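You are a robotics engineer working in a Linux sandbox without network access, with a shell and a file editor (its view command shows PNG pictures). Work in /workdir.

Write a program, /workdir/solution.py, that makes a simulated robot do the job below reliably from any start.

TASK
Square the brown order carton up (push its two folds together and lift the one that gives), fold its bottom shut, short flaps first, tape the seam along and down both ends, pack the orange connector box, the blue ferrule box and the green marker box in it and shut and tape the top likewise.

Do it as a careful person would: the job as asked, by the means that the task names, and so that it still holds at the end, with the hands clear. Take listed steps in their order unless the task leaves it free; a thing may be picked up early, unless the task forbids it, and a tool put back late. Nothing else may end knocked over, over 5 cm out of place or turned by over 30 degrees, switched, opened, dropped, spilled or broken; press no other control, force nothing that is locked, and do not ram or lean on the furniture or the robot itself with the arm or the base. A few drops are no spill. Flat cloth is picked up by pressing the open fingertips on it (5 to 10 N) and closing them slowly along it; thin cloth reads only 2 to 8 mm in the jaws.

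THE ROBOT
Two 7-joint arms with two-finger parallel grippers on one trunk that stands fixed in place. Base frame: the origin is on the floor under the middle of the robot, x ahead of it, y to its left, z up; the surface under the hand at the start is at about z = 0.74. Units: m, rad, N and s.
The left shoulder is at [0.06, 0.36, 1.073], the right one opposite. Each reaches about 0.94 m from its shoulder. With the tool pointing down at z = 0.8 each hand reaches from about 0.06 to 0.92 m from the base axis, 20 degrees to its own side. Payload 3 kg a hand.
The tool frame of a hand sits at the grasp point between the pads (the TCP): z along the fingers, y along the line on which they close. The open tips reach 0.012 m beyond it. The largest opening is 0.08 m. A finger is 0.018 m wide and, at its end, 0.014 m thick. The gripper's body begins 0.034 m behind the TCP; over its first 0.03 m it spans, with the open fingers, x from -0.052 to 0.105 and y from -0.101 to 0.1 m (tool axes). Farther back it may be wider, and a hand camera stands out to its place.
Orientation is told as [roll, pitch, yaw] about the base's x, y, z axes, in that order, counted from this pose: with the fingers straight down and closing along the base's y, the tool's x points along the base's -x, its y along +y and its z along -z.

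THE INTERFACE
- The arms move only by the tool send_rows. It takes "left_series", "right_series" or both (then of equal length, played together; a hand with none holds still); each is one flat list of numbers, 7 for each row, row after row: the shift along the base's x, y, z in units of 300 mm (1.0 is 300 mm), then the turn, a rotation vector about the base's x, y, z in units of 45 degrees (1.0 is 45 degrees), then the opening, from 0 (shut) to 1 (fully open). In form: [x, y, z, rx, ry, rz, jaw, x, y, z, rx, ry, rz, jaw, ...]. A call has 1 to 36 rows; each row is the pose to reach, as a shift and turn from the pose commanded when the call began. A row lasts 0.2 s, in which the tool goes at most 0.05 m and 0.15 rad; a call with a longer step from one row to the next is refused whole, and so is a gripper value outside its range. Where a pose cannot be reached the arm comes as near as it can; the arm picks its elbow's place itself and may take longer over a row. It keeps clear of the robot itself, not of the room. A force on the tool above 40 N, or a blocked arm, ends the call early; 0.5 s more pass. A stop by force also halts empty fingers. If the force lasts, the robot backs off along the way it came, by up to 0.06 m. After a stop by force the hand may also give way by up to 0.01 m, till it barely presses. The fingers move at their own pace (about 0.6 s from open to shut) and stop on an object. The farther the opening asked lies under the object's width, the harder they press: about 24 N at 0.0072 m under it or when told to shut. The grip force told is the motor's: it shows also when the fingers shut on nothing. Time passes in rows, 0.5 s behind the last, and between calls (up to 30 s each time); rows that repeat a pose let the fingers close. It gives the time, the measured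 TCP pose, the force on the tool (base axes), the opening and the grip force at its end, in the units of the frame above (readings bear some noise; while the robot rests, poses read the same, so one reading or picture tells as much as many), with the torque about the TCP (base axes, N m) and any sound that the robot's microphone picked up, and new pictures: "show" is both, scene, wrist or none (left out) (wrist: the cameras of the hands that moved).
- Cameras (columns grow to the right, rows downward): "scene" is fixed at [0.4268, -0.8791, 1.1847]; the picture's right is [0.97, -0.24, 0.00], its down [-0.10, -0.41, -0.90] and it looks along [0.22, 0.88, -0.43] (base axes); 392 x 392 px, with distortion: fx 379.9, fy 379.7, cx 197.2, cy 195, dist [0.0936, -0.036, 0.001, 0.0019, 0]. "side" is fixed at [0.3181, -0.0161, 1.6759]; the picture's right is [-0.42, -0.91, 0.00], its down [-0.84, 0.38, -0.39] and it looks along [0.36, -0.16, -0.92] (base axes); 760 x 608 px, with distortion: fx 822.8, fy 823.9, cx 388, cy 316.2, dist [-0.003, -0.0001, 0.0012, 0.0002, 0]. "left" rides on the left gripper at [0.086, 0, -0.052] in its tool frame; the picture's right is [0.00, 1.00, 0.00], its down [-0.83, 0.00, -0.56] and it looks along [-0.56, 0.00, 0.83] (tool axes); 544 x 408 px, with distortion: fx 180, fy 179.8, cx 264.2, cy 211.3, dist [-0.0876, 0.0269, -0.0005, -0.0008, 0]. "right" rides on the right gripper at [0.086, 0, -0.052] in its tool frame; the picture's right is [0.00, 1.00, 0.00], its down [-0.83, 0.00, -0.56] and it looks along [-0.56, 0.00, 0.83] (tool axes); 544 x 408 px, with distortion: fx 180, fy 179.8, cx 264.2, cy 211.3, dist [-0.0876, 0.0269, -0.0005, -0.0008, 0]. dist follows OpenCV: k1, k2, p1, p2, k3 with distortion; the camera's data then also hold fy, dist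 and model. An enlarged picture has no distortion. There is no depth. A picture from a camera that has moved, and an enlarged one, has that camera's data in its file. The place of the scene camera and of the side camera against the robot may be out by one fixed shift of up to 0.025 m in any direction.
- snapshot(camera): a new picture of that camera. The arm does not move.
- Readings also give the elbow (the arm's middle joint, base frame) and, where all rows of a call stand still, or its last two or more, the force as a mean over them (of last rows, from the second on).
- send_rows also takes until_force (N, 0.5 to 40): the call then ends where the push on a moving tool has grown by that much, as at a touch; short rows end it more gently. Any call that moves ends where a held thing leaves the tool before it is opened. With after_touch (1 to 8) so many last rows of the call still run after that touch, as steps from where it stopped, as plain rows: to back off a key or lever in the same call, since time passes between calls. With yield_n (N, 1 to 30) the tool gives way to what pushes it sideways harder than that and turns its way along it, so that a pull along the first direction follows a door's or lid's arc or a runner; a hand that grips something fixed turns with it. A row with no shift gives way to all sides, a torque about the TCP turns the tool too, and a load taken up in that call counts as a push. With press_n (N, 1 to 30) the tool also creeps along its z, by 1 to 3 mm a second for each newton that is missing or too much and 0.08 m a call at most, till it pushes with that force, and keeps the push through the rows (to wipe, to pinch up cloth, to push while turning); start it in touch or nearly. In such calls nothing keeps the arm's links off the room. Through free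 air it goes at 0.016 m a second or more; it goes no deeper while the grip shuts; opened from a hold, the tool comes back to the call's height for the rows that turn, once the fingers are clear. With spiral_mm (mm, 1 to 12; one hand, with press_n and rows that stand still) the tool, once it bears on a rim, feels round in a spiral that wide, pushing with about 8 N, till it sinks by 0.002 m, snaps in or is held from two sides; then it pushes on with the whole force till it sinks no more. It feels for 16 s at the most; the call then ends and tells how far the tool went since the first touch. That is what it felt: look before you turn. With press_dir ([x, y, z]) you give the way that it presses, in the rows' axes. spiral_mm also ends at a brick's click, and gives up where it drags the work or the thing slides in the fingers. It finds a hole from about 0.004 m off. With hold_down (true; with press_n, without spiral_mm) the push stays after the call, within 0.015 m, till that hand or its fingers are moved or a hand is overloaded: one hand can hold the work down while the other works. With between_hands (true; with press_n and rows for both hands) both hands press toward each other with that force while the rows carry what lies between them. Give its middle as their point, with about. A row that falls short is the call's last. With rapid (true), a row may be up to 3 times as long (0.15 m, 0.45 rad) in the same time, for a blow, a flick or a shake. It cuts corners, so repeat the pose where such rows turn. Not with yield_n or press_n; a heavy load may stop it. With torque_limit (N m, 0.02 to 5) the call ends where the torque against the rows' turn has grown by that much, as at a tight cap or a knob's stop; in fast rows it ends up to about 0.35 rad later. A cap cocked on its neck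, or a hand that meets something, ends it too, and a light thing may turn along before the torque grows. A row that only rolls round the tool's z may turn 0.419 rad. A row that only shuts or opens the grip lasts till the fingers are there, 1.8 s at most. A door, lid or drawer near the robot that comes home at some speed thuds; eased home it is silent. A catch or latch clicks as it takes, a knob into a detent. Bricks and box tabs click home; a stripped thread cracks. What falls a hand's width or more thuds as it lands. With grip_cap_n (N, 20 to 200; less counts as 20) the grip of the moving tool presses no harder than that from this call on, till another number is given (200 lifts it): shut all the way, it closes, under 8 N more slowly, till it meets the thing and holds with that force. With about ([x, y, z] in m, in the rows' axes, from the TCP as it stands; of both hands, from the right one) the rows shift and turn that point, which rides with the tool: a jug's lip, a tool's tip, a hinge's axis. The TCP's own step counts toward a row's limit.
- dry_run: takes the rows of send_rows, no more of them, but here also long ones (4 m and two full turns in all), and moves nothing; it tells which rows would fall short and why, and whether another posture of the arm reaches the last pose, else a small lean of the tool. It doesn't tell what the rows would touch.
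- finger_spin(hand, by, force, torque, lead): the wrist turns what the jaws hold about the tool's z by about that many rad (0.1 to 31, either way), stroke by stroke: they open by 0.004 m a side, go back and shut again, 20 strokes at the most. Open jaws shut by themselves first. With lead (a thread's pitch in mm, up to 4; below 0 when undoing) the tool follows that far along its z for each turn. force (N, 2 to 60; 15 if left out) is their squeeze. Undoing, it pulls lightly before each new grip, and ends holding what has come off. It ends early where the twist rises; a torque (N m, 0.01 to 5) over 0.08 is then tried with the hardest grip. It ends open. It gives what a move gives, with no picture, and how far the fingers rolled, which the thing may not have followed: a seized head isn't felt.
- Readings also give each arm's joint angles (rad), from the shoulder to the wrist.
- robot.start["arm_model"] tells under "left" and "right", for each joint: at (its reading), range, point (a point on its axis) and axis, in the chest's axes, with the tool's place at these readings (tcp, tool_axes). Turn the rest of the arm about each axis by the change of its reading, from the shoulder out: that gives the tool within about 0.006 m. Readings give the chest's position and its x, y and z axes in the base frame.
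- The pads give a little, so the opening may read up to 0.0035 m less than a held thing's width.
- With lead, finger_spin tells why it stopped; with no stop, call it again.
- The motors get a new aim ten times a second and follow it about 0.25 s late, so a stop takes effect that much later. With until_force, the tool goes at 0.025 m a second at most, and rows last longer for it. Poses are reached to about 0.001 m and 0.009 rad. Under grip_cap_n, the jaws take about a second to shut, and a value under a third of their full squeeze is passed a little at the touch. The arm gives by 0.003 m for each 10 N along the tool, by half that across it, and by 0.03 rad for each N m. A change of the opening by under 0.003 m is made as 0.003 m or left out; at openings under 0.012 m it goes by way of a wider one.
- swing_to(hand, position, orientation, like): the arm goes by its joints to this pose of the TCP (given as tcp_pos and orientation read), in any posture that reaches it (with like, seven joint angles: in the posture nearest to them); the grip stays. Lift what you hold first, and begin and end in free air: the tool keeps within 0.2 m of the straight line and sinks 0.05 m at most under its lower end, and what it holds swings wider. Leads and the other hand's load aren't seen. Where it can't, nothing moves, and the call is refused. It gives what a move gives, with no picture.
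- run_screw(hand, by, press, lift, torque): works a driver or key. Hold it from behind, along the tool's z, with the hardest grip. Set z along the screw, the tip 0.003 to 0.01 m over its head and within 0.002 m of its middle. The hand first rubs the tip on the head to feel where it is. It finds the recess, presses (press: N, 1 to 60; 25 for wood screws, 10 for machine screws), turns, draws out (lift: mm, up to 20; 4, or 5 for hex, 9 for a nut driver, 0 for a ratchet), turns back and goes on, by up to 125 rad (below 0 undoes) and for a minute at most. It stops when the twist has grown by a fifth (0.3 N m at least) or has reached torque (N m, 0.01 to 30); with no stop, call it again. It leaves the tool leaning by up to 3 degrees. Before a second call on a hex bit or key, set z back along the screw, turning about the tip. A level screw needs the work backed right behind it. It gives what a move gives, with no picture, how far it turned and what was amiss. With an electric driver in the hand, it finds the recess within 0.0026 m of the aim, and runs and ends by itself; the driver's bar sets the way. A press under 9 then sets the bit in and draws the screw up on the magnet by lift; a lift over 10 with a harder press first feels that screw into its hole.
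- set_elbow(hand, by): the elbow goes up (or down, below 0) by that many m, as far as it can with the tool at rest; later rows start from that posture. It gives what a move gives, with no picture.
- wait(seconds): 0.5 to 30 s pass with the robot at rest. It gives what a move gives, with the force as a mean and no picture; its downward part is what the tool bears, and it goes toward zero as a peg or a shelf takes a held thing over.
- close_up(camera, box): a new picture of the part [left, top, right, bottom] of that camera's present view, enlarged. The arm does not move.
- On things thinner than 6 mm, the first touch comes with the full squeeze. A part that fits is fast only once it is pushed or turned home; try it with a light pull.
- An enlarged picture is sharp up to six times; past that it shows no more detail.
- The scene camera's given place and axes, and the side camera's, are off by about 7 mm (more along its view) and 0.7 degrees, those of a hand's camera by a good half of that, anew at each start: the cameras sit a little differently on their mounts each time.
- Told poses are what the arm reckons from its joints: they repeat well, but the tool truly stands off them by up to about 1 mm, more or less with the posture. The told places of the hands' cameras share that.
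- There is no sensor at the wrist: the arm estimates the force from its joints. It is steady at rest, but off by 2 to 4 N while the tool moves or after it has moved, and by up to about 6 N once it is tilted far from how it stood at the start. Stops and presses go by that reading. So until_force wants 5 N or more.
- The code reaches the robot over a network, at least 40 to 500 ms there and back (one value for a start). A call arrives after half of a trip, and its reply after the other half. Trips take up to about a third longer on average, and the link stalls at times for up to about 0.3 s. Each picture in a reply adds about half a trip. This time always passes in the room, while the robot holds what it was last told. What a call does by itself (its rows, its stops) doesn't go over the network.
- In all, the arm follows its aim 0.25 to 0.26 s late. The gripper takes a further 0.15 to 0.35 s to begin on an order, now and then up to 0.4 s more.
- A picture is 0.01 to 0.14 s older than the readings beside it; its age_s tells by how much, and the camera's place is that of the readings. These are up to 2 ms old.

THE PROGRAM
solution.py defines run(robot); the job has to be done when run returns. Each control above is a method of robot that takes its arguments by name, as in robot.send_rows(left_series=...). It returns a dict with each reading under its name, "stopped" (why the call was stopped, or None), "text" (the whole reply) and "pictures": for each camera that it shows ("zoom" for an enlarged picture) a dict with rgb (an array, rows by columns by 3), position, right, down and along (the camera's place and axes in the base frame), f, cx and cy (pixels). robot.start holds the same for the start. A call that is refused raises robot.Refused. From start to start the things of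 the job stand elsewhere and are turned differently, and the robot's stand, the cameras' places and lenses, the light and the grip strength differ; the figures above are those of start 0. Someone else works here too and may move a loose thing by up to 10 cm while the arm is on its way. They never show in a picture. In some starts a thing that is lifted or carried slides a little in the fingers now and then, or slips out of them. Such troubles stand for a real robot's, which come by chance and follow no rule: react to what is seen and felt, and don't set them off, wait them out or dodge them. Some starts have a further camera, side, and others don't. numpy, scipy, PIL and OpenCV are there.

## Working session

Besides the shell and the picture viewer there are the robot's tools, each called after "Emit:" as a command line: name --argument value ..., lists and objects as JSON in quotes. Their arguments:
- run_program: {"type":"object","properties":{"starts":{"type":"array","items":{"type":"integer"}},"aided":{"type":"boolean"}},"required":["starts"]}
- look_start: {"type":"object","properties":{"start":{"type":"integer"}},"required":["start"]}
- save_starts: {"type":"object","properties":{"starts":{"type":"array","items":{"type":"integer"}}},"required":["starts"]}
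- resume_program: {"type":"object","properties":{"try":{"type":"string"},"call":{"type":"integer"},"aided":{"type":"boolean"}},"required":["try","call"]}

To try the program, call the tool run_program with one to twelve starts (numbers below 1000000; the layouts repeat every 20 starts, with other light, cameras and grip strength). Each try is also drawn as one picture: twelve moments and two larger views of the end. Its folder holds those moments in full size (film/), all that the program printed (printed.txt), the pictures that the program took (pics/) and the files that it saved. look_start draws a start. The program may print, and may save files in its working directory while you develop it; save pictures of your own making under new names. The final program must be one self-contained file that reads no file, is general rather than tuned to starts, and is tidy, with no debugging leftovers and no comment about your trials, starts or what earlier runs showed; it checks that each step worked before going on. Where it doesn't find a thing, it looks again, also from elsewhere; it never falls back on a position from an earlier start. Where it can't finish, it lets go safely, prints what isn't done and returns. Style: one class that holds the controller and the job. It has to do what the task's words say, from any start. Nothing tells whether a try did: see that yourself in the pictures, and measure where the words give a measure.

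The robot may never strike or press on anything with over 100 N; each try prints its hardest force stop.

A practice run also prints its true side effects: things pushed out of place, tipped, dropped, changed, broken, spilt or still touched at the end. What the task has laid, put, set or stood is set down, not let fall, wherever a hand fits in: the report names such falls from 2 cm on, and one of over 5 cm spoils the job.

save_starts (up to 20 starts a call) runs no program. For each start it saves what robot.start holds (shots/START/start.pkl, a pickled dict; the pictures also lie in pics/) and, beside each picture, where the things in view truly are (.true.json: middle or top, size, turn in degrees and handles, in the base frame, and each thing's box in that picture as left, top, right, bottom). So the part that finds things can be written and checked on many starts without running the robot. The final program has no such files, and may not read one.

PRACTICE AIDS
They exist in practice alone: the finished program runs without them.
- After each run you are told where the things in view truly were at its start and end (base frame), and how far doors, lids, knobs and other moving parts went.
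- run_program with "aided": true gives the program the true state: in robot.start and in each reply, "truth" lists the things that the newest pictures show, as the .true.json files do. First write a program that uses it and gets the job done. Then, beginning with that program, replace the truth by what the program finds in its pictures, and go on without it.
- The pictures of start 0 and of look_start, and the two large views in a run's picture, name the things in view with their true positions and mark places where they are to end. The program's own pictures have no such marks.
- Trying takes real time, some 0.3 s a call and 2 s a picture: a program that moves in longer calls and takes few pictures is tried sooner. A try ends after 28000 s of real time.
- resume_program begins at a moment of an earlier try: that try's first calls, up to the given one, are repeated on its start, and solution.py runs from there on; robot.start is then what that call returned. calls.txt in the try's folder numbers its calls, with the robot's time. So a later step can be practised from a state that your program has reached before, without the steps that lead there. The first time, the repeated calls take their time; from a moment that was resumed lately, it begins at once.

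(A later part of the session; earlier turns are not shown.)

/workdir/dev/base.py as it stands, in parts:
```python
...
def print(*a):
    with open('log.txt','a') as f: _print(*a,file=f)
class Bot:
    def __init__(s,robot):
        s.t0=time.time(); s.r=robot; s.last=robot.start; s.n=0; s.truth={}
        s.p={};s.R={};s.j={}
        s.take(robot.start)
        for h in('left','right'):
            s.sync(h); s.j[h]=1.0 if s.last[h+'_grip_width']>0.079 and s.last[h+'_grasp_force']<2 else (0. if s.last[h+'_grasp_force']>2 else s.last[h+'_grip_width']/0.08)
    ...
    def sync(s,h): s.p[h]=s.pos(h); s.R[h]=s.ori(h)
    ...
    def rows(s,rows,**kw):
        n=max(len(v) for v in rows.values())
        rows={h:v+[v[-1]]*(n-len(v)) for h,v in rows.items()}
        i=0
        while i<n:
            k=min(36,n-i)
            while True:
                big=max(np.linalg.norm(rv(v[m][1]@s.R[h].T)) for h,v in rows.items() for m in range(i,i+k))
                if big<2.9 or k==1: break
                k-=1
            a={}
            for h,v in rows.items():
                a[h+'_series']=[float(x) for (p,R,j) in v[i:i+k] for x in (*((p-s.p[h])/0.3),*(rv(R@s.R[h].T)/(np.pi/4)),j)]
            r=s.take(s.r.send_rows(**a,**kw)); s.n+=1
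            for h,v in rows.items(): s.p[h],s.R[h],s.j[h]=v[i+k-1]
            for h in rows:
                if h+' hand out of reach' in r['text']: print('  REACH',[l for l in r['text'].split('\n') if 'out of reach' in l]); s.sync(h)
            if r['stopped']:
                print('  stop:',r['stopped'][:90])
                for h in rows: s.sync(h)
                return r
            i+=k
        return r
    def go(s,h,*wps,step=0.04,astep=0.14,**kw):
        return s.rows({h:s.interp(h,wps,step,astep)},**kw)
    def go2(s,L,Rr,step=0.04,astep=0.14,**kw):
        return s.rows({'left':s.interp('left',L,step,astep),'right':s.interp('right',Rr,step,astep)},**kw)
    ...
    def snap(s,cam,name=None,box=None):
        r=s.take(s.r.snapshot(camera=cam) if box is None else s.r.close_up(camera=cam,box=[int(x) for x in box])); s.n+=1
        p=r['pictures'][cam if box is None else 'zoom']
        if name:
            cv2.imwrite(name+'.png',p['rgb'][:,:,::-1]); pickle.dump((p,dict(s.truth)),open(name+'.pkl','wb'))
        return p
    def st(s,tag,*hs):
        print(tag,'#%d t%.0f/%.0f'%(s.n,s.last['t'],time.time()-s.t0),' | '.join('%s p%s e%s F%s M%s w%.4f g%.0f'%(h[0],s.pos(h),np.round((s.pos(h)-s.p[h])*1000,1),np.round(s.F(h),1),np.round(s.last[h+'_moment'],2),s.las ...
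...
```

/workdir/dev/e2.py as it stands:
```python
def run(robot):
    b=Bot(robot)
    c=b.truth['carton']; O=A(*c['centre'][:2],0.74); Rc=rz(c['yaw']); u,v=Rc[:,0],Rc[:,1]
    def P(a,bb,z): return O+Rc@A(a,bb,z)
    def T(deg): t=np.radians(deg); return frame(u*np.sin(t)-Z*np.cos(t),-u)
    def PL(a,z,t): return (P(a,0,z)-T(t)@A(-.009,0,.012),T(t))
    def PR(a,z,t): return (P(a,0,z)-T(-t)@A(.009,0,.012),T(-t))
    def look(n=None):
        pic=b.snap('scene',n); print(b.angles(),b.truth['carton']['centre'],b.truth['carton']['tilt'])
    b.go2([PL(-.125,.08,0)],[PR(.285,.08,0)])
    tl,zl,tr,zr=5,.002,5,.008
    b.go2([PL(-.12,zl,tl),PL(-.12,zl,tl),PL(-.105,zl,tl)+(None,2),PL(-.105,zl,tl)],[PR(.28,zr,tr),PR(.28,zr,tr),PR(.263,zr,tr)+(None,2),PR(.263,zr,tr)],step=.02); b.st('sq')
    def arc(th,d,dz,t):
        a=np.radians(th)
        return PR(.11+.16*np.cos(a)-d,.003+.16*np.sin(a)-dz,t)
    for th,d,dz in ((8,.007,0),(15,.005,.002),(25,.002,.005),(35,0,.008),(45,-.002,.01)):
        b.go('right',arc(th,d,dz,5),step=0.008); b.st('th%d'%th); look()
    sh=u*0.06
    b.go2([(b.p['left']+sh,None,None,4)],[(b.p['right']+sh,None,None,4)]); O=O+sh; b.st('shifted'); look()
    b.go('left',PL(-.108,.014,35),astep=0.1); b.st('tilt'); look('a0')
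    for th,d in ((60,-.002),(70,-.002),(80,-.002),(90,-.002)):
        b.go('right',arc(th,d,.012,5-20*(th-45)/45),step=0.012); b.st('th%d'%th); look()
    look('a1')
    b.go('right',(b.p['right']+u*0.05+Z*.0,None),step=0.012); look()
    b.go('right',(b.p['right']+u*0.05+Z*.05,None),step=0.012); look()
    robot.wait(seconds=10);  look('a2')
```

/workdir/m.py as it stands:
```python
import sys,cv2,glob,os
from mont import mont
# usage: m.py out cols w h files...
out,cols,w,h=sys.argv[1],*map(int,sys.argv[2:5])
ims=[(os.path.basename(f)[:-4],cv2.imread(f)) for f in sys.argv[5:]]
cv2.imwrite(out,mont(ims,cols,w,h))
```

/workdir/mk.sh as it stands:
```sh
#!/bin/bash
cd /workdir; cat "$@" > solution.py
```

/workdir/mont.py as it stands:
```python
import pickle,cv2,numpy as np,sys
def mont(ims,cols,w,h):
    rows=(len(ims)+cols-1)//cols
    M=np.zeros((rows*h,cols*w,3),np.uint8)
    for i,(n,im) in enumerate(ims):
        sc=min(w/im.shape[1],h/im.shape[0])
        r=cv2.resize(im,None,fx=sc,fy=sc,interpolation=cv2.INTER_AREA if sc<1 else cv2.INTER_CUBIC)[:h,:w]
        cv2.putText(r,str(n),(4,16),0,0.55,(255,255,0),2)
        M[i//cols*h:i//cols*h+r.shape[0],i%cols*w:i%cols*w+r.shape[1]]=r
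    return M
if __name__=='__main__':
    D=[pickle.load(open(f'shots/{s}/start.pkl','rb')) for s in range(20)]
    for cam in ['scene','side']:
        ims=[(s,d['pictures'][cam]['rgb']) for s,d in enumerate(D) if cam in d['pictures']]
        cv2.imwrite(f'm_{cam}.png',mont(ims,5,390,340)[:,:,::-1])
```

Emit:
run_program --starts '[18]' --aided true

```text
start 18: the program ran to its end; ended at 37 s after 31 calls; force stops 1, the hardest at 40 N; side effects: none; picture: runs/011_start18/film.png
truly, at the start (base frame, m): brown order carton middle [0.549, -0.192, 0.742], turned -91.0 degrees; orange connector box middle [0.489, 0.146, 0.76], turned 115.0 degrees; brown order carton inside top [0.504, -0.191, 0.823], turned -91.0 degrees; blue ferrule box middle [0.344, 0.098, 0.758], turned -116.0 degrees; green marker box middle [0.592, 0.098, 0.756], turned -107.0 degrees; brown order carton back bottom flap middle [0.454, -0.35, 0.751], turned to 0.0 degrees (shut 90.0, open 0.0); brown order carton right bottom flap middle [0.457, -0.38, 0.745], turned to -0.0 degrees (shut 90.0, open 0.0); brown order carton back wall middle [0.546, -0.352, 0.751], turned to 178.0 degrees (shut 90.0, open 0.0); brown order carton right wall middle [0.545, -0.382, 0.745], turned to 2.0 degrees (shut 90.0, open 0.0); brown order carton front bottom flap middle [0.458, -0.19, 0.742], turned to 0.0 degrees (shut 90.0, open 0.0); brown order carton left bottom flap middle [0.462, -0.16, 0.748], turned to 0.0 degrees (shut 90.0, open 0.0); brown order carton back top flap middle [0.637, -0.354, 0.751], turned to 0.0 degrees (shut 90.0, open 0.0); brown order carton left wall middle [0.55, -0.162, 0.748], turned to 2.0 degrees (shut 90.0, open 0.0); brown order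 carton right top flap middle [0.632, -0.384, 0.745], turned to -0.0 degrees (shut 90.0, open 0.0); brown order carton front top flap middle [0.64, -0.194, 0.742], turned to 0.0 degrees (shut 90.0, open 0.0); brown order carton left top flap middle [0.637, -0.164, 0.748], turned to 0.0 degrees (shut 90.0, open 0.0)
truly, at the end (base frame, m): brown order carton middle [0.547, -0.252, 0.742], turned -91.0 degrees; orange connector box middle [0.489, 0.146, 0.76], turned 115.0 degrees; brown order carton inside top [0.503, -0.251, 0.823], turned -91.0 degrees; blue ferrule box middle [0.344, 0.098, 0.758], turned -116.0 degrees; green marker box middle [0.592, 0.098, 0.756], turned -107.0 degrees; brown order carton left wall middle [0.548, -0.222, 0.748], turned to 2.0 degrees (shut 90.0, open 0.0); brown order carton left top flap middle [0.635, -0.224, 0.748], turned to 0.0 degrees (shut 90.0, open 0.0); brown order carton left bottom flap middle [0.461, -0.22, 0.748], turned to 0.0 degrees (shut 90.0, open 0.0); brown order carton front top flap middle [0.639, -0.254, 0.742], turned to 0.0 degrees (shut 90.0, open 0.0); brown order carton front bottom flap middle [0.456, -0.25, 0.742], turned to 0.0 degrees (shut 90.0, open 0.0); brown order carton back wall middle [0.544, -0.412, 0.751], turned to 178.0 degrees (shut 90.0, open 0.0); brown order carton right wall middle [0.543, -0.442, 0.745], turned to 2.0 degrees (shut 90.0, open 0.0); blue tape gun middle [0.535, -0.606, 0.769], turned 18.0 degrees; brown order carton back top flap middle [0.635, -0.414, 0.751], turned to 0.0 degrees (shut 90.0, open 0.0); brown order carton right bottom flap middle [0.456, -0.44, 0.745], turned to -0.0 degrees (shut 90.0, open 0.0); brown order carton back bottom flap middle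 [0.453, -0.41, 0.751], turned to 0.0 degrees (shut 90.0, open 0.0)
truly, parts that move: brown order carton back bottom flap turns from 90 (shut) to 0 (open) degrees: 0 at the start, 0 to 0 on the way, 0 at the end; brown order carton right bottom flap turns from 90 (shut) to 0 (open) degrees: -0 at the start, -0 to -0 on the way, -0 at the end; brown order carton back wall turns from 90 (shut) to 0 (open) degrees: 178 at the start, 178 to 178 on the way, 178 at the end; brown order carton right wall turns from 90 (shut) to 0 (open) degrees: 2 at the start, 2 to 2 on the way, 2 at the end; brown order carton front bottom flap turns from 90 (shut) to 0 (open) degrees: 0 at the start, 0 to 0 on the way, 0 at the end; brown order carton left bottom flap turns from 90 (shut) to 0 (open) degrees: 0 at the start, 0 to 0 on the way, 0 at the end; brown order carton back top flap turns from 90 (shut) to 0 (open) degrees: 0 at the start, 0 to 0 on the way, 0 at the end; brown order carton left wall turns from 90 (shut) to 0 (open) degrees: 2 at the start, 2 to 2 on the way, 2 at the end
```

```bash
cd /workdir; ./lg | sed 's/M\[[^]]*\]//g;s/w0[^ ]* g0//g;s/p\[[^]]*\]//g;s/[a-z]*f=-\?0 //g'; cd $(ls -d runs/*|tail -1); python3 ../../m.py /workdir/v.png 3 400 400 a0.png a1.png a2.png
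```

```text
/workdir/runs/011_start18
  stop: stopped in row 8 (left hand): the force on the tool passed its limit at 40 N (the readings
sq #2 t5/9 l  e[0. 0. 0.] F[-0.9  0.4 -2.8]   | r  e[0. 0. 0.] F[0.  0.4 1.1]   
th8 #3 t6/12 l  e[0.2 0.1 0.2] F[-0.5  0.6 -2.9]   | r  e[-0.1 -0.7 -0.3] F[ 0.5 -0.7 -0.9]   
kw=178 lw=2 rw=2 [0.549, -0.19, 0.742] 0
th15 #5 t8/15 l  e[0.2 0.2 0.1] F[-0.3  0.7 -2.8]   | r  e[-0.2 -0.7 -1.1] F[-0.5 -0.9  0.3]   
kw=178 lw=2 rw=2 [0.549, -0.19, 0.742] 0
th25 #7 t9/18 l  e[0.2 0.2 0.1] F[-0.6  0.6 -2.6]   | r  e[ 0.3 -0.7 -0.7] F[-0.3 -0.8 -0.5]   
kw=178 lw=2 rw=2 [0.549, -0.19, 0.742] 0
th35 #9 t11/21 l  e[0.2 0.2 0.2] F[-0.9  0.7 -2.6]   | r  e[ 0.5 -1.1  0.2] F[-0.8 -0.4 -1. ]   
kw=178 lw=2 rw=2 [0.549, -0.19, 0.742] 0
th45 #11 t13/24 l  e[0.1 0.2 0.2] F[-0.9  0.2 -2.6]   | r  e[ 0.4 -0.5  0.2] F[-0.7 -0.9 -0.3]   
kw=178 lw=2 rw=2 [0.549, -0.19, 0.742] 0
shifted #13 t14/28 l  e[0.4 0.9 0. ] F[-0.6  2.8 -0.9]   | r  e[ 0.1  0.1 -0.1] F[0.2 0.  0.4]   
kw=178 lw=2 rw=2 [0.548, -0.249, 0.742] 0
tilt #15 t16/32 l  e[0.  0.4 0.5] F[-0.6  1.3 -2.5]   | r  e[ 0.1 -0.1 -0.2] F[-0.3  0.9  0.8]   
kw=178 lw=2 rw=2 [0.547, -0.252, 0.742] 0
th60 #17 t18/36 l  e[0.1 0.7 0. ] F[-0.9  1.8 -2. ]   | r  e[-0.2 -1.1 -0.1] F[-0.4 -0.7  0.5]   
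kw=178 lw=2 rw=2 [0.547, -0.252, 0.742] 0
th70 #19 t19/39 l  e[0.1 0.7 0. ] F[-0.1  2.6 -2.2]   | r  e[ 0.4 -1.3 -0.2] F[-0.7 -1.9  0.6]   
kw=178 lw=2 rw=2 [0.547, -0.252, 0.742] 0
th80 #21 t21/42 l  e[0.1 0.8 0. ] F[-0.9  2.2 -2.4]   | r  e[ 0.4 -1.5 -0.4] F[ 0.6 -1.2 -0.5]   
kw=178 lw=2 rw=2 [0.547, -0.252, 0.742] 0
th90 #23 t22/45 l  e[0.3 0.6 0. ] F[-1.   2.  -2.5]   | r  e[ 0.4 -0.9 -0.7] F[ 0.2 -2.8  0.1]   
kw=178 lw=2 rw=2 [0.547, -0.252, 0.742] 0
kw=178 lw=2 rw=2 [0.547, -0.252, 0.742] 0
kw=178 lw=2 rw=2 [0.547, -0.252, 0.742] 0
kw=178 lw=2 rw=2 [0.547, -0.252, 0.742] 0
kw=178 lw=2 rw=2 [0.547, -0.252, 0.742] 0
```

View /workdir/v.png

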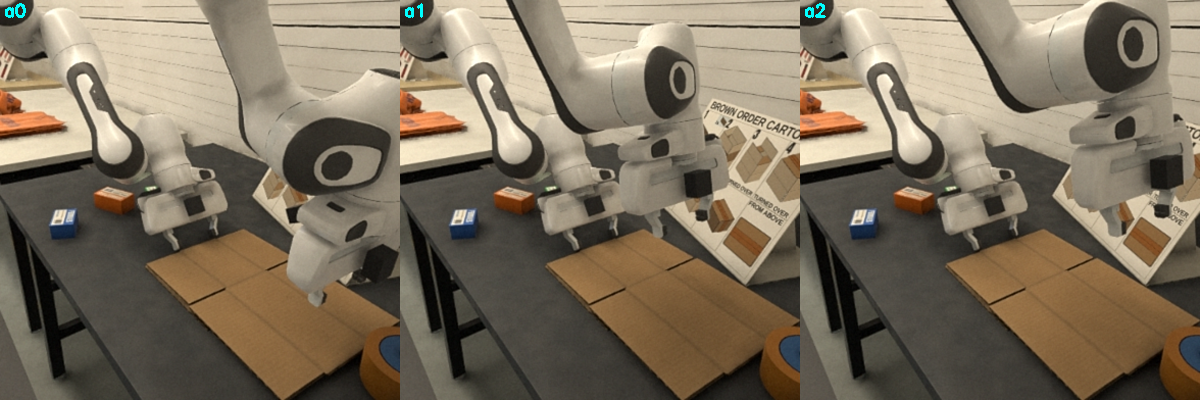

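```bash
cd /workdir; python3 - <<'E'
s=open('/workdir/dev/base.py').read()
s=s.replace("                for h in rows: s.sync(h)\n","                for h in rows: s.sync(h)\n                if 'as was asked' not in r['stopped'] and s.strict: s.st('ABORT'); s.snap('scene','abort'); raise RuntimeError('stop')\n")
s=s.replace("s.t0=time.time();","s.t0=time.time(); s.strict=True;")
open('/workdir/dev/base.py','w').write(s)
s=open('/workdir/dev/e2.py').read()
a=s.index("    tl,zl,tr,zr=5"); e=s.index("    def arc")
s=s[:a]+"""    tl,zl,tr,zr=8,.0037,8,.008
    b.go2([PL(-.12,.015,tl),PL(-.12,zl,tl)+(None,3)],[PR(.28,.015,tr),PR(.28,zr,tr)+(None,3)],step=.03); b.st('dn')
    b.go2([PL(-.105,zl,tl)],[PR(.263,zr,tr)],step=.003); b.st('sq')
"""+s[e:]
s=s.replace("arc(th,d,dz,5)","arc(th,d,dz,8)").replace("5-20*(th-45)/45","8-25*(th-45)/45")
open('/workdir/dev/e2.py','w').write(s)
E
./mk.sh dev/base.py dev/e2.py
```

```text
(no output)
```

Emit:
run_program --starts '[18]' --aided true

```text
start 18: the program crashed; ended at 16 s after 15 calls; force stops 1, the hardest at 40 N; side effects: oc carton right is still touched; oc carton back is still touched; oc carton left is still touched; picture: runs/012_start18/film.png
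truly, at the start (base frame, m): brown order carton middle [0.549, -0.192, 0.742], turned -91.0 degrees; orange connector box middle [0.489, 0.146, 0.76], turned 115.0 degrees; brown order carton inside top [0.504, -0.191, 0.823], turned -91.0 degrees; blue ferrule box middle [0.344, 0.098, 0.758], turned -116.0 degrees; green marker box middle [0.592, 0.098, 0.756], turned -107.0 degrees; brown order carton back bottom flap middle [0.454, -0.35, 0.751], turned to 0.0 degrees (shut 90.0, open 0.0); brown order carton right bottom flap middle [0.457, -0.38, 0.745], turned to -0.0 degrees (shut 90.0, open 0.0); brown order carton back wall middle [0.546, -0.352, 0.751], turned to 178.0 degrees (shut 90.0, open 0.0); brown order carton right wall middle [0.545, -0.382, 0.745], turned to 2.0 degrees (shut 90.0, open 0.0); brown order carton front bottom flap middle [0.458, -0.19, 0.742], turned to 0.0 degrees (shut 90.0, open 0.0); brown order carton left bottom flap middle [0.462, -0.16, 0.748], turned to 0.0 degrees (shut 90.0, open 0.0); brown order carton back top flap middle [0.637, -0.354, 0.751], turned to 0.0 degrees (shut 90.0, open 0.0); brown order carton left wall middle [0.55, -0.162, 0.748], turned to 2.0 degrees (shut 90.0, open 0.0); brown order carton right top flap middle [0.632, -0.384, 0.745], turned to -0.0 degrees (shut 90.0, open 0.0); brown order carton front top flap middle [0.64, -0.194, 0.742], turned to 0.0 degrees (shut 90.0, open 0.0); brown order carton left top flap middle [0.637, -0.164, 0.748], turned to 0.0 degrees (shut 90.0, open 0.0)
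truly, at the end (base frame, m): brown order carton middle [0.552, -0.198, 0.743], turned -91.0 degrees; orange connector box middle [0.489, 0.146, 0.76], turned 115.0 degrees; brown order carton inside top [0.507, -0.196, 0.824], turned -91.0 degrees; blue ferrule box middle [0.344, 0.098, 0.758], turned -116.0 degrees; green marker box middle [0.592, 0.098, 0.756], turned -107.0 degrees; brown order carton left wall middle [0.553, -0.147, 0.797], turned to 40.3 degrees (shut 90.0, open 0.0); brown order carton right wall middle [0.549, -0.37, 0.796], turned to 40.2 degrees (shut 90.0, open 0.0); brown order carton left bottom flap middle [0.465, -0.146, 0.797], turned to 0.0 degrees (shut 90.0, open 0.0); brown order carton back wall middle [0.55, -0.319, 0.851], turned to 139.8 degrees (shut 90.0, open 0.0); brown order carton left top flap middle [0.64, -0.149, 0.797], turned to 0.0 degrees (shut 90.0, open 0.0); brown order carton right bottom flap middle [0.462, -0.368, 0.796], turned to -0.0 degrees (shut 90.0, open 0.0); brown order carton back bottom flap middle [0.458, -0.317, 0.851], turned to 0.0 degrees (shut 90.0, open 0.0); brown order carton front bottom flap middle [0.46, -0.196, 0.743], turned to 0.1 degrees (shut 90.0, open 0.0); brown order carton front top flap middle [0.643, -0.199, 0.743], turned to 0.0 degrees (shut 90.0, open 0.0); brown order carton back top flap middle [0.641, -0.32, 0.851], turned to 0.0 degrees (shut 90.0, open 0.0); blue tape gun middle [0.535, -0.606, 0.769], turned 18.0 degrees
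truly, parts that move: brown order carton back bottom flap turns from 90 (shut) to 0 (open) degrees: 0 at the start, 0 to 0 on the way, 0 at the end; brown order carton right bottom flap turns from 90 (shut) to 0 (open) degrees: -0 at the start, -0 to -0 on the way, -0 at the end; brown order carton back wall turns from 90 (shut) to 0 (open) degrees: 178 at the start, 138.5 to 178 on the way, 139.8 at the end; brown order carton right wall turns from 90 (shut) to 0 (open) degrees: 2 at the start, 2 to 41.5 on the way, 40.2 at the end; brown order carton front bottom flap turns from 90 (shut) to 0 (open) degrees: 0 at the start, 0 to 0.1 on the way, 0.1 at the end; brown order carton left bottom flap turns from 90 (shut) to 0 (open) degrees: 0 at the start, 0 to 0 on the way, 0 at the end; brown order carton back top flap turns from 90 (shut) to 0 (open) degrees: 0 at the start, 0 to 0 on the way, 0 at the end; brown order carton left wall turns from 90 (shut) to 0 (open) degrees: 2 at the start, 2 to 41.5 on the way, 40.3 at the end
Traceback (most recent call last):
  File "solution.py", line 121, in run
    b.go2([(b.p['left']+sh,None,None,4)],[(b.p['right']+sh,None,None,4)]); O=O+sh; b.st('shifted'); look()
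    ~~~~~^^^^^^^^^^^^^^^^^^^^^^^^^^^^^^^^^^^^^^^^^^^^^^^^^^^^^^^^^^^^^^^^
  File "solution.py", line 71, in go2
    return s.rows({'left':s.interp('left',L,step,astep),'right':s.interp('right',Rr,step,astep)},**kw)
           ~~~~~~^^^^^^^^^^^^^^^^^^^^^^^^^^^^^^^^^^^^^^^^^^^^^^^^^^^^^^^^^^^^^^^^^^^^^^^^^^^^^^^^^^^^^
  File "solution.py", line 64, in rows
    if 'as was asked' not in r['stopped'] and s.strict: s.st('ABORT'); s.snap('scene','abort'); raise RuntimeError('stop')
                                                                                                ^^^^^^^^^^^^^^^^^^^^^^^^^^
RuntimeError: stop
```

```bash
cd /workdir; ./lg | sed 's/M\[[^]]*\]//g;s/w0[^ ]* g0//g;s/p\[[^]]*\]//g;s/[a-z]*f=-\?0 //g'; cd $(ls -d runs/*|tail -1); python3 ../../m.py /workdir/v.png 3 400 400 a?.png
```

```text
/workdir/runs/012_start18
dn #2 t5/6 l  e[-0.4 -0.4 -0.2] F[-0.5  1.  -2. ]   | r  e[-0.  -0.2 -0.3] F[-0.6 -0.1  1.3]   
sq #3 t7/10 l  e[ 0.9  5.  -0.3] F[-1.9 13.   0.6]   | r  e[ 0.2 -6.2  0.7] F[  0.2 -13.8  -0.4]   
th8 #4 t8/14 l  e[ 1.   5.3 -0.3] F[-1.8 13.4  0.7]   | r  e[ 0.4 -5.5  1.7] F[ -0.9 -13.2   0.8]   
kw=172 lw=8 rw=8 [0.55, -0.191, 0.742] 0
th15 #6 t9/20 l  e[ 1.1  5.1 -0.3] F[-1.1 12.7  0. ]   | r  e[-0.2 -4.6  0.9] F[ -0.1 -10.3  -0.5]   
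kw=166 lw=14 rw=14 [0.55, -0.192, 0.742] 0
th25 #8 t11/28 l  e[ 1.1  5.1 -0.4] F[-0.8 12.1 -0.1]   | r  e[ 0.1 -3.5  1.2] F[ -1.2 -10.3   1.1]   
kw=157 lw=23 rw=23 [0.551, -0.192, 0.742] 0
th35 #10 t13/34 l  e[ 1.1  5.  -0.6] F[-1.2 12.  -0.3]   | r  e[ 0.2 -3.9  2.4] F[ -0.1 -10.3   3.5]   
kw=148 lw=32 rw=32 [0.551, -0.192, 0.742] 0
th45 #12 t14/40 l  e[ 1.1  5.1 -0.8] F[-1.3 12.6  0.6]   | r  e[ 0.5 -4.8  3.4] F[ -0.7 -13.1   6.8]   
kw=138 lw=42 rw=42 [0.551, -0.193, 0.742] 0
  stop: stopped in row 2 (left hand): the force on the tool passed its limit at 40 N (the readings
ABORT #14 t16/46 l  e[0. 0. 0.] F[-0.2  4.1 -3.3]   | r  e[0. 0. 0.] F[-1.1 -3.6  1.5]   [ WARN:0@0.010] global loadsave.cpp:275 findDecoder imread_('a?.png'): can't open/read file: check file path/integrity
Traceback (most recent call last):
  File "/workdir/runs/012_start18/../../m.py", line 6, in <module>
    cv2.imwrite(out,mont(ims,cols,w,h))
                    ~~~~^^^^^^^^^^^^^^
  File "/workdir/mont.py", line 6, in mont
    sc=min(w/im.shape[1],h/im.shape[0])
             ^^^^^^^^
AttributeError: 'NoneType' object has no attribute 'shape'
```

View /workdir/v.png

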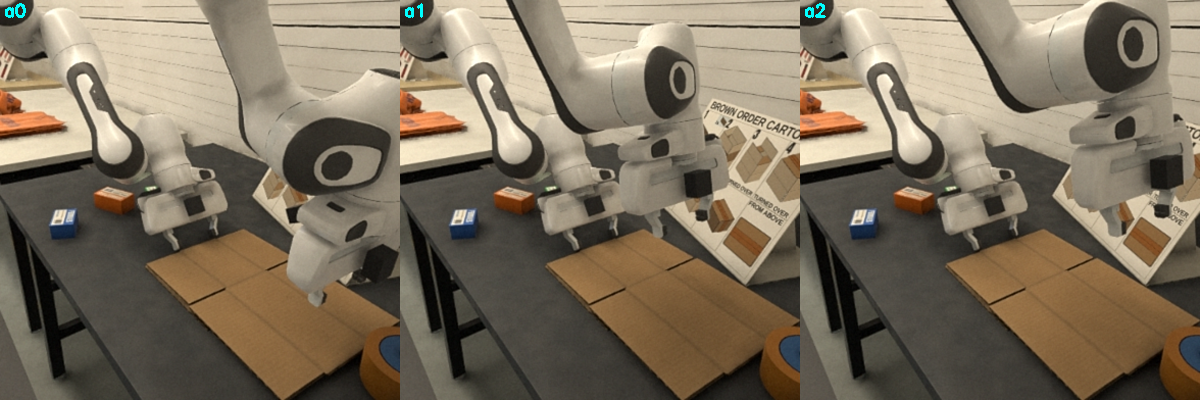

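```bash
cd /workdir; cat > dev/replay.py <<'E'

import os as _os, pickle as _pk, time as _tm
class _Rec:
    """Development only: records every reply; with RESUME it feeds the recorded ones back first."""
    def __init__(s,robot):
        s.rb=robot; s.Refused=robot.Refused; s.i=0; s.upto=0
        _os.makedirs('rep',exist_ok=True)
        if RESUME:
            s.src='/workdir/runs/'+RESUME[0]+'/rep/'; s.upto=RESUME[1]
            s.start=s.old(0)
        else:
            s.start=robot.start; s.put(0,('start',robot.start))
    def old(s,i):
        f=_os.path.realpath(s.src+'%d.pkl'%i); _os.symlink(f,'rep/%d.pkl'%i)
        s.name,r=_pk.load(open(f,'rb')); return r
    def put(s,i,r): _pk.dump(r,open('rep/%d.pkl'%i,'wb'))
    def __getattr__(s,name):
        def call(**kw):
            s.i+=1
            if s.i<=s.upto:
                r=s.old(s.i)
                if s.name!=name: raise RuntimeError('replay out of step at %d: %s vs %s'%(s.i,s.name,name))
                if s.i==s.upto: print('======== live from here',s.i)
            else:
                try: r=getattr(s.rb,name)(**kw)
                except s.Refused as e: r=('refused',str(e))
                s.put(s.i,(name,r))
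            if isinstance(r,tuple): raise s.Refused(r[1])
            return r
        return call
_run=run
def run(robot):
    _run(_Rec(robot))
E
cat > mk.sh <<'E'
#!/bin/bash
# usage: [R="'012_start18',13"] mk.sh files...
cd /workdir; (cat "$@"; echo "RESUME=(${R})"; cat dev/replay.py) > solution.py; python3 -m py_compile solution.py
E
cat > lg <<'E'
#!/bin/bash
d=$(ls -d /workdir/runs/* | tail -1); echo $d; if grep -q '=== live' $d/log.txt; then sed -n '/=== live/,$p' $d/log.txt; else cat $d/log.txt; fi | cut -c1-${1:-240}
E
cat > vw <<'E'
#!/bin/bash
# vw cols w h glob...
cd $(ls -d /workdir/runs/* | tail -1); rm -f /workdir/v.png; c=$1;w=$2;h=$3; shift 3; python3 /workdir/m.py /workdir/v.png $c $w $h $(ls $@ 2>/dev/null)
E
chmod +x vw
python3 - <<'E'
s=open('/workdir/dev/e2.py').read()
a=s.index("    for th,d,dz in")
s=s[:a]+"""    b.go('right',arc(8,.007,0,8),arc(15,.005,.001,8),arc(25,.002,.002,8),arc(35,0,.003,8),arc(45,-.002,.004,8),step=0.01); b.st('th45'); look()
    b.go('left',PL(-.108,.008,15),PL(-.109,.016,35),astep=0.07); b.st('tilt'); look('a0')
    for th,d in ((60,-.003),(75,-.003),(90,-.003)):
        b.go('right',arc(th,d,.008,8-25*(th-45)/45),step=0.012); b.st('th%d'%th); look()
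    look('a1')
    b.go('right',(b.p['right']+u*0.02+Z*.0,None),step=0.012); b.st('r'); look()
    b.go('right',(b.p['right']+u*0.03+Z*.0,None),step=0.012); b.st('r'); look()
    b.go('right',(b.p['right']+u*0.05+Z*.05,None),step=0.012); look()
    robot.wait(seconds=5);  look('a2')
"""
open('/workdir/dev/e2.py','w').write(s)
E
./mk.sh dev/base.py dev/e2.py
```

```text
(no output)
```

Emit:
run_program --starts '[18]' --aided true

```text
start 18: the program ran to its end; ended at 28 s after 22 calls; force stops 0; side effects: oc markers is still touched; picture: runs/013_start18/film.png
truly, at the start (base frame, m): brown order carton middle [0.549, -0.192, 0.742], turned -91.0 degrees; orange connector box middle [0.489, 0.146, 0.76], turned 115.0 degrees; brown order carton inside top [0.504, -0.191, 0.823], turned -91.0 degrees; blue ferrule box middle [0.344, 0.098, 0.758], turned -116.0 degrees; green marker box middle [0.592, 0.098, 0.756], turned -107.0 degrees; brown order carton back bottom flap middle [0.454, -0.35, 0.751], turned to 0.0 degrees (shut 90.0, open 0.0); brown order carton right bottom flap middle [0.457, -0.38, 0.745], turned to -0.0 degrees (shut 90.0, open 0.0); brown order carton back wall middle [0.546, -0.352, 0.751], turned to 178.0 degrees (shut 90.0, open 0.0); brown order carton right wall middle [0.545, -0.382, 0.745], turned to 2.0 degrees (shut 90.0, open 0.0); brown order carton front bottom flap middle [0.458, -0.19, 0.742], turned to 0.0 degrees (shut 90.0, open 0.0); brown order carton left bottom flap middle [0.462, -0.16, 0.748], turned to 0.0 degrees (shut 90.0, open 0.0); brown order carton back top flap middle [0.637, -0.354, 0.751], turned to 0.0 degrees (shut 90.0, open 0.0); brown order carton left wall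 middle [0.55, -0.162, 0.748], turned to 2.0 degrees (shut 90.0, open 0.0); brown order carton right top flap middle [0.632, -0.384, 0.745], turned to -0.0 degrees (shut 90.0, open 0.0); brown order carton front top flap middle [0.64, -0.194, 0.742], turned to 0.0 degrees (shut 90.0, open 0.0); brown order carton left top flap middle [0.637, -0.164, 0.748], turned to 0.0 degrees (shut 90.0, open 0.0)
truly, at the end (base frame, m): brown order carton middle [0.547, -0.197, 0.742], turned -90.0 degrees; orange connector box middle [0.489, 0.146, 0.76], turned 115.0 degrees; brown order carton inside top [0.503, -0.196, 0.823], turned -90.0 degrees; blue ferrule box middle [0.344, 0.098, 0.758], turned -116.0 degrees; green marker box middle [0.593, 0.101, 0.764], turned -106.0 degrees; brown order carton left wall middle [0.547, -0.152, 0.79], turned to 33.6 degrees (shut 90.0, open 0.0); brown order carton left top flap middle [0.635, -0.153, 0.79], turned to 0.0 degrees (shut 90.0, open 0.0); brown order carton left bottom flap middle [0.46, -0.152, 0.79], turned to 0.0 degrees (shut 90.0, open 0.0); brown order carton back wall middle [0.546, -0.33, 0.834], turned to 146.4 degrees (shut 90.0, open 0.0); brown order carton front top flap middle [0.638, -0.197, 0.742], turned to 0.2 degrees (shut 90.0, open 0.0); brown order carton front bottom flap middle [0.456, -0.196, 0.742], turned to 0.0 degrees (shut 90.0, open 0.0); brown order carton back bottom flap middle [0.455, -0.329, 0.834], turned to 0.0 degrees (shut 90.0, open 0.0); brown order carton back top flap middle [0.638, -0.331, 0.834], turned to 0.0 degrees (shut 90.0, open 0.0); brown order carton right wall middle [0.546, -0.375, 0.786], turned to 33.6 degrees (shut 90.0, open 0.0); brown order carton right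 bottom flap middle [0.458, -0.374, 0.786], turned to -0.0 degrees (shut 90.0, open 0.0); brown order carton right top flap middle [0.633, -0.375, 0.786], turned to -0.0 degrees (shut 90.0, open 0.0)
truly, parts that move: brown order carton back bottom flap turns from 90 (shut) to 0 (open) degrees: 0 at the start, 0 to 0 on the way, 0 at the end; brown order carton right bottom flap turns from 90 (shut) to 0 (open) degrees: -0 at the start, -0 to -0 on the way, -0 at the end; brown order carton back wall turns from 90 (shut) to 0 (open) degrees: 178 at the start, 84 to 178 on the way, 146.4 at the end; brown order carton right wall turns from 90 (shut) to 0 (open) degrees: 2 at the start, 2 to 96 on the way, 33.6 at the end; brown order carton front bottom flap turns from 90 (shut) to 0 (open) degrees: 0 at the start, 0 to 0.1 on the way, 0 at the end; brown order carton left bottom flap turns from 90 (shut) to 0 (open) degrees: 0 at the start, 0 to 0 on the way, 0 at the end; brown order carton back top flap turns from 90 (shut) to 0 (open) degrees: 0 at the start, 0 to 0 on the way, 0 at the end; brown order carton left wall turns from 90 (shut) to 0 (open) degrees: 2 at the start, 2 to 96.1 on the way, 33.6 at the end
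```

```bash
cd /workdir; ./lg | sed 's/M\[[^]]*\]//g;s/w0[^ ]* g0//g;s/p\[[^]]*\]//g;s/[a-z]*f=-\?0 //g'; ./vw 3 400 400 'a*.png'
```

```text
/workdir/runs/013_start18
dn #2 t5/6 l  e[ 0.  -0.1 -0.3] F[-0.4  1.1 -1.9]   | r  e[ 0.1 -0.2 -0.1] F[-0.7 -0.1  0.7]   
sq #3 t7/10 l  e[ 1.3  5.2 -1. ] F[-0.9 13.8 -0.5]   | r  e[-0.1 -6.1  0.9] F[  0.  -14.1   0. ]   
th45 #4 t10/21 l  e[ 0.7  3.2 -0.9] F[-1.6  8.9 -1.1]   | r  e[ 0.6 -2.9  1.9] F[-0.5 -7.7  3.5]   
kw=136 lw=44 rw=44 [0.548, -0.195, 0.742] 0
tilt #6 t12/29 l  e[ 0.6 -1.3 10. ] F[-7.2  2.6 14.8]   | r  e[ 0.  -2.5  1.3] F[-0.6 -5.6  0.8]   
kw=131 lw=49 rw=49 [0.547, -0.194, 0.752] 6
th60 #8 t14/36 l  e[ 0.9 -0.9 10.1] F[-5.8  2.5 14.6]   | r  e[ 0.6 -4.1  5. ] F[ -0.1 -10.   10.2]   
kw=117 lw=63 rw=63 [0.548, -0.194, 0.753] 6
th75 #10 t15/42 l  e[ 1.2 -0.4 10.3] F[-5.2  3.2 14.4]   | r  e[ 1.2 -2.6  6.9] F[-2.  -7.7 15.2]   
kw=100 lw=80 rw=80 [0.548, -0.194, 0.753] 6
th90 #12 t17/48 l  e[ 3.   3.9 11.5] F[-3.8 11.6 20.5]   | r  e[ 1.7 -2.5  8.2] F[ 0.8 -9.9 16.9]   
kw=84 lw=96 rw=96 [0.549, -0.195, 0.754] 7
kw=84 lw=96 rw=96 [0.549, -0.195, 0.754] 7
r #15 t18/55 l  e[ 1.8 -0.  10.1] F[-3.8  4.2 15.4]   | r  e[ 1.5 -0.3  7.2] F[ 1.4 -2.3 15.3]   
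kw=92 lw=88 rw=88 [0.548, -0.195, 0.752] 5
r #17 t20/60 l  e[ 1.8 -0.2 10. ] F[-4.2  3.8 15.4]   | r  e[ 0.  -0.5  0.4] F[-0.4 -1.6  3.6]   
kw=102 lw=78 rw=78 [0.547, -0.196, 0.752] 5
kw=146 lw=34 rw=34 [0.547, -0.197, 0.742] 0
kw=146 lw=34 rw=34 [0.547, -0.197, 0.742] 0
```

View /workdir/v.png

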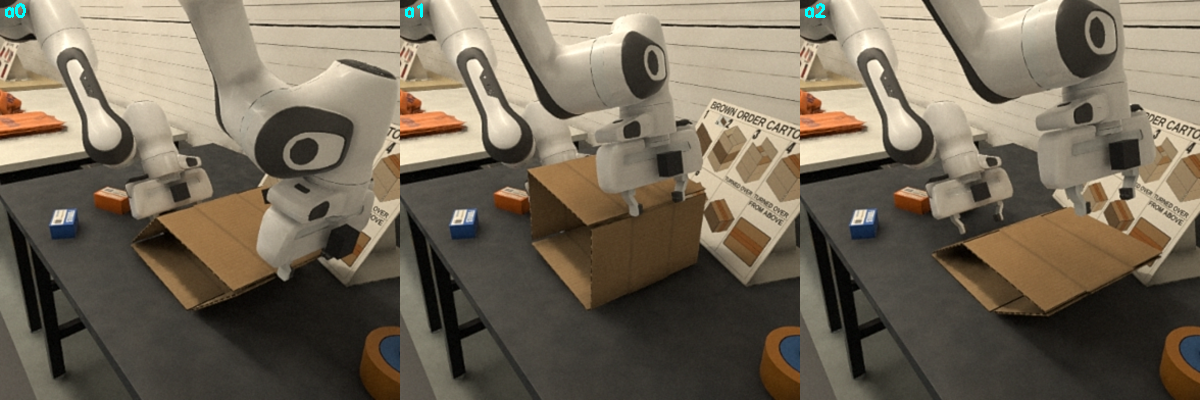

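```bash
cd /workdir; python3 - <<'E'
s=open('/workdir/dev/e2.py').read()
a=s.index("    b.go('left',PL(-.108,.008,15)")
s=s[:a]+"""    b.go('left',PL(-.108,.007,8))
    def shift(d):
        nonlocal O
        b.go2([(b.p['left']+u*d,None)],[(b.p['right']+u*d,None)],step=.015); O=O+u*d; b.st('shift')
    shift(.06)
    b.go2([PL(-.108,.009,20)+(None,5)],[arc(60,-.003,.005,0)+(None,5)]); b.st('60')
    shift(.07); look()
    b.go2([PL(-.110,.014,35)+(None,4),PL(-.110,.014,35)+(None,4)],[arc(75,-.004,.006,-8)+(None,4),arc(88,-.005,.006,-17)+(None,4)]); b.st('88'); look('a0')
    b.go('left',PL(-.15,.03,35),PL(-.2,.2,20)); b.st('left away'); look()
    for th in (100,115,130,145):
        b.go('right',arc(th,-.005,.005,-17),step=0.012); b.st('th%d'%th); look()
    look('a1')
    b.go('right',arc(130,-.005,.003,-17),arc(115,-.005,.003,-17),arc(100,-.005,.003,-17),arc(85,-.005,.003,-17),arc(70,-.005,.003,-10),step=0.012); b.st('back');look()
    b.go('right',(b.p['right']+u*0.05+Z*.05,None),step=0.012); look('a2')
"""
open('/workdir/dev/e2.py','w').write(s)
E
R="'013_start18',5" ./mk.sh dev/base.py dev/e2.py
```

```text
(no output)
```

Emit:
resume_program --try "013_start18" --call 5 --aided true

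```text
start 18: the program crashed; ended at 27 s after 17 calls; force stops 1, the hardest at 50 N; side effects: oc carton right is still touched; oc carton back is still touched; picture: runs/014_start18/film.png
truly, at the start (base frame, m): brown order carton middle [0.549, -0.192, 0.742], turned -91.0 degrees; orange connector box middle [0.489, 0.146, 0.76], turned 115.0 degrees; brown order carton inside top [0.504, -0.191, 0.823], turned -91.0 degrees; blue ferrule box middle [0.344, 0.098, 0.758], turned -116.0 degrees; green marker box middle [0.592, 0.098, 0.756], turned -107.0 degrees; brown order carton back bottom flap middle [0.454, -0.35, 0.751], turned to 0.0 degrees (shut 90.0, open 0.0); brown order carton right bottom flap middle [0.457, -0.38, 0.745], turned to -0.0 degrees (shut 90.0, open 0.0); brown order carton back wall middle [0.546, -0.352, 0.751], turned to 178.0 degrees (shut 90.0, open 0.0); brown order carton right wall middle [0.545, -0.382, 0.745], turned to 2.0 degrees (shut 90.0, open 0.0); brown order carton front bottom flap middle [0.458, -0.19, 0.742], turned to 0.0 degrees (shut 90.0, open 0.0); brown order carton left bottom flap middle [0.462, -0.16, 0.748], turned to 0.0 degrees (shut 90.0, open 0.0); brown order carton back top flap middle [0.637, -0.354, 0.751], turned to 0.0 degrees (shut 90.0, open 0.0); brown order carton left wall middle [0.55, -0.162, 0.748], turned to 2.0 degrees (shut 90.0, open 0.0); brown order carton right top flap middle [0.632, -0.384, 0.745], turned to -0.0 degrees (shut 90.0, open 0.0); brown order carton front top flap middle [0.64, -0.194, 0.742], turned to 0.0 degrees (shut 90.0, open 0.0); brown order carton left top flap middle [0.637, -0.164, 0.748], turned to 0.0 degrees (shut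 90.0, open 0.0)
truly, at the end (base frame, m): brown order carton middle [0.547, -0.325, 0.742], turned -91.0 degrees; orange connector box middle [0.489, 0.146, 0.76], turned 115.0 degrees; brown order carton inside top [0.503, -0.324, 0.823], turned -91.0 degrees; blue ferrule box middle [0.344, 0.098, 0.758], turned -116.0 degrees; green marker box middle [0.592, 0.098, 0.756], turned -107.0 degrees; brown order carton right wall middle [0.546, -0.38, 0.801], turned to 135.0 degrees (shut 90.0, open 0.0); brown order carton back wall middle [0.55, -0.212, 0.858], turned to 45.0 degrees (shut 90.0, open 0.0); brown order carton right top flap middle [0.633, -0.382, 0.801], turned to -0.0 degrees (shut 90.0, open 0.0); brown order carton right bottom flap middle [0.459, -0.378, 0.801], turned to -0.0 degrees (shut 90.0, open 0.0); brown order carton back top flap middle [0.641, -0.214, 0.858], turned to 0.0 degrees (shut 90.0, open 0.0); brown order carton back bottom flap middle [0.459, -0.21, 0.858], turned to 0.0 degrees (shut 90.0, open 0.0); brown order carton left wall middle [0.551, -0.158, 0.799], turned to 135.0 degrees (shut 90.0, open 0.0); brown order carton front top flap middle [0.639, -0.328, 0.742], turned to 0.1 degrees (shut 90.0, open 0.0); brown order carton front bottom flap middle [0.456, -0.323, 0.742], turned to 0.1 degrees (shut 90.0, open 0.0); brown order carton left bottom flap middle [0.464, -0.155, 0.799], turned to 0.0 degrees (shut 90.0, open 0.0); brown order carton left top flap middle [0.639, -0.16, 0.799], turned to 0.0 degrees (shut 90.0, open 0.0)
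truly, parts that move: brown order carton back bottom flap turns from 90 (shut) to 0 (open) degrees: 0 at the start, 0 to 0 on the way, 0 at the end; brown order carton right bottom flap turns from 90 (shut) to 0 (open) degrees: -0 at the start, -0 to -0 on the way, -0 at the end; brown order carton back wall turns from 90 (shut) to 0 (open) degrees: 178 at the start, 45 to 178 on the way, 45 at the end; brown order carton right wall turns from 90 (shut) to 0 (open) degrees: 2 at the start, 2 to 135 on the way, 135 at the end; brown order carton front bottom flap turns from 90 (shut) to 0 (open) degrees: 0 at the start, 0 to 0.1 on the way, 0.1 at the end; brown order carton left bottom flap turns from 90 (shut) to 0 (open) degrees: 0 at the start, 0 to 0 on the way, 0 at the end; brown order carton back top flap turns from 90 (shut) to 0 (open) degrees: 0 at the start, 0 to 0 on the way, 0 at the end; brown order carton left wall turns from 90 (shut) to 0 (open) degrees: 2 at the start, 2 to 135 on the way, 135 at the end
Traceback (most recent call last):
  File "solution.py", line 166, in run
    _run(_Rec(robot))
    ~~~~^^^^^^^^^^^^^
  File "solution.py", line 129, in run
    b.go('right',arc(th,-.005,.005,-17),step=0.012); b.st('th%d'%th); look()
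    ~~~~^^^^^^^^^^^^^^^^^^^^^^^^^^^^^^^^^^^^^^^^^^^
  File "solution.py", line 69, in go
    return s.rows({h:s.interp(h,wps,step,astep)},**kw)
           ~~~~~~^^^^^^^^^^^^^^^^^^^^^^^^^^^^^^^^^^^^^
  File "solution.py", line 64, in rows
    if 'as was asked' not in r['stopped'] and s.strict: s.st('ABORT'); s.snap('scene','abort'); raise RuntimeError('stop')
                                                                                                ^^^^^^^^^^^^^^^^^^^^^^^^^^
RuntimeError: stop
```

```bash
cd /workdir; ./lg | sed 's/M\[[^]]*\]//g;s/w0[^ ]* g0//g;s/p\[[^]]*\]//g;s/[a-z]*f=-\?0 //g'; ./vw 3 400 400 'a*.png'; tail -3 $(ls -d runs/*|tail -1)/calls.txt
```

```text
/workdir/runs/014_start18
======== live from here 5
kw=136 lw=44 rw=44 [0.548, -0.195, 0.742] 0
shift #7 t13/6 l  e[ 0.2  2.1 -1.5] F[-0.4  5.6 -2.2]   | r  e[ 0.2 -1.9  1.5] F[-1.1 -2.9  1.7]   
60 #8 t14/10 l  e[-0.1  2.6 -1.1] F[-0.5  5.7 -1.5]   | r  e[ 0.4 -2.5  2.2] F[ 0.2 -7.8  5.4]   
shift #9 t16/14 l  e[ 0.2  2.3 -1.4] F[-0.5  8.1 -3.8]   | r  e[ 0.8 -2.5  2.3] F[-1.3 -4.   4.7]   
kw=121 lw=59 rw=59 [0.545, -0.322, 0.745] 2
88 #11 t18/21 l  e[0.5 0.9 0.5] F[-2.3  4.9 -3.3]   | r  e[ 1.1 -1.6  5.9] F[-1.3 -5.5 12.3]   
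kw=91 lw=89 rw=89 [0.546, -0.322, 0.749] 4
left away #13 t20/26 l  e[-0.5  0.9 -0.5] F[-1.2  1.4 -1.6]   | r  e[ 1.1 -1.2  6. ] F[-2.  -4.2 13.4]   
kw=94 lw=86 rw=86 [0.546, -0.321, 0.742] 0
th100 #15 t22/30 l  e[-0.3  0.8 -0.4] F[-1.3  1.3 -1.8]   | r  e[1.2 0.8 5.8] F[-1.7 -1.9 13.2]   
kw=81 lw=99 rw=99 [0.546, -0.321, 0.742] 0
th115 #17 t24/34 l  e[-0.3  0.9 -0.4] F[-1.   1.4 -2. ]   | r  e[1.4 3.  6.6] F[ 0.   2.5 14.8]   
kw=66 lw=114 rw=114 [0.546, -0.321, 0.742] 0
th130 #19 t25/38 l  e[-0.3  0.5 -0.5] F[-0.9  1.6 -1.4]   | r  e[ 0.1  0.  -0.3] F[ 0.3 -2.5  1.9]   
kw=46 lw=134 rw=134 [0.544, -0.335, 0.742] 0
  stop: stopped in row 4 (right hand): the force on the tool passed its limit at 50 N (the reading
ABORT #21 t27/41 l  e[ 0.3  1.5 -0.6] F[ 0.7  0.8 -1.5]   | r  e[0. 0. 0.] F[1.1 0.1 4.1]   
20 25.3 s snapshot
21 26.6 s send_rows
22 26.8 s snapshot
```

View /workdir/v.png

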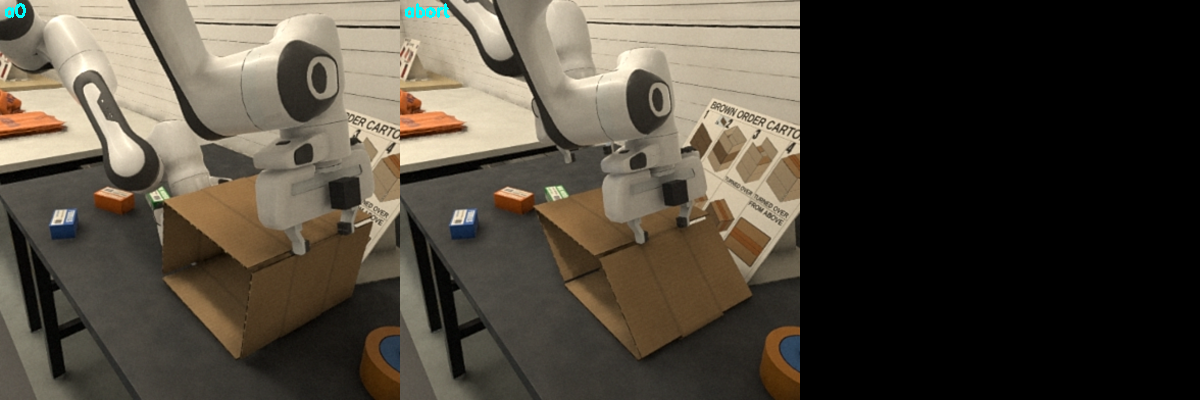

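```bash
cd /workdir; python3 - <<'E'
s=open('/workdir/dev/e2.py').read()
s=s.replace("(100,115,130,145)","(100,115,130)")
a=s.index("    look('a1')")
s=s[:a]+"""    b.go('right',arc(115,-.012,.001,-17),arc(100,-.012,.001,-17),step=0.012); b.st('back');look()
    b.go('right',arc(85,-.012,.001,-17),arc(70,-.012,.001,-10),step=0.012); b.st('back');look()
    b.go('right',(b.p['right']+u*0.05+Z*.05,None),step=0.012); look('a2')
    robot.wait(seconds=10); look()
"""
open('/workdir/dev/e2.py','w').write(s)
E
R="'014_start18',20" ./mk.sh dev/base.py dev/e2.py
```

```text
(no output)
```

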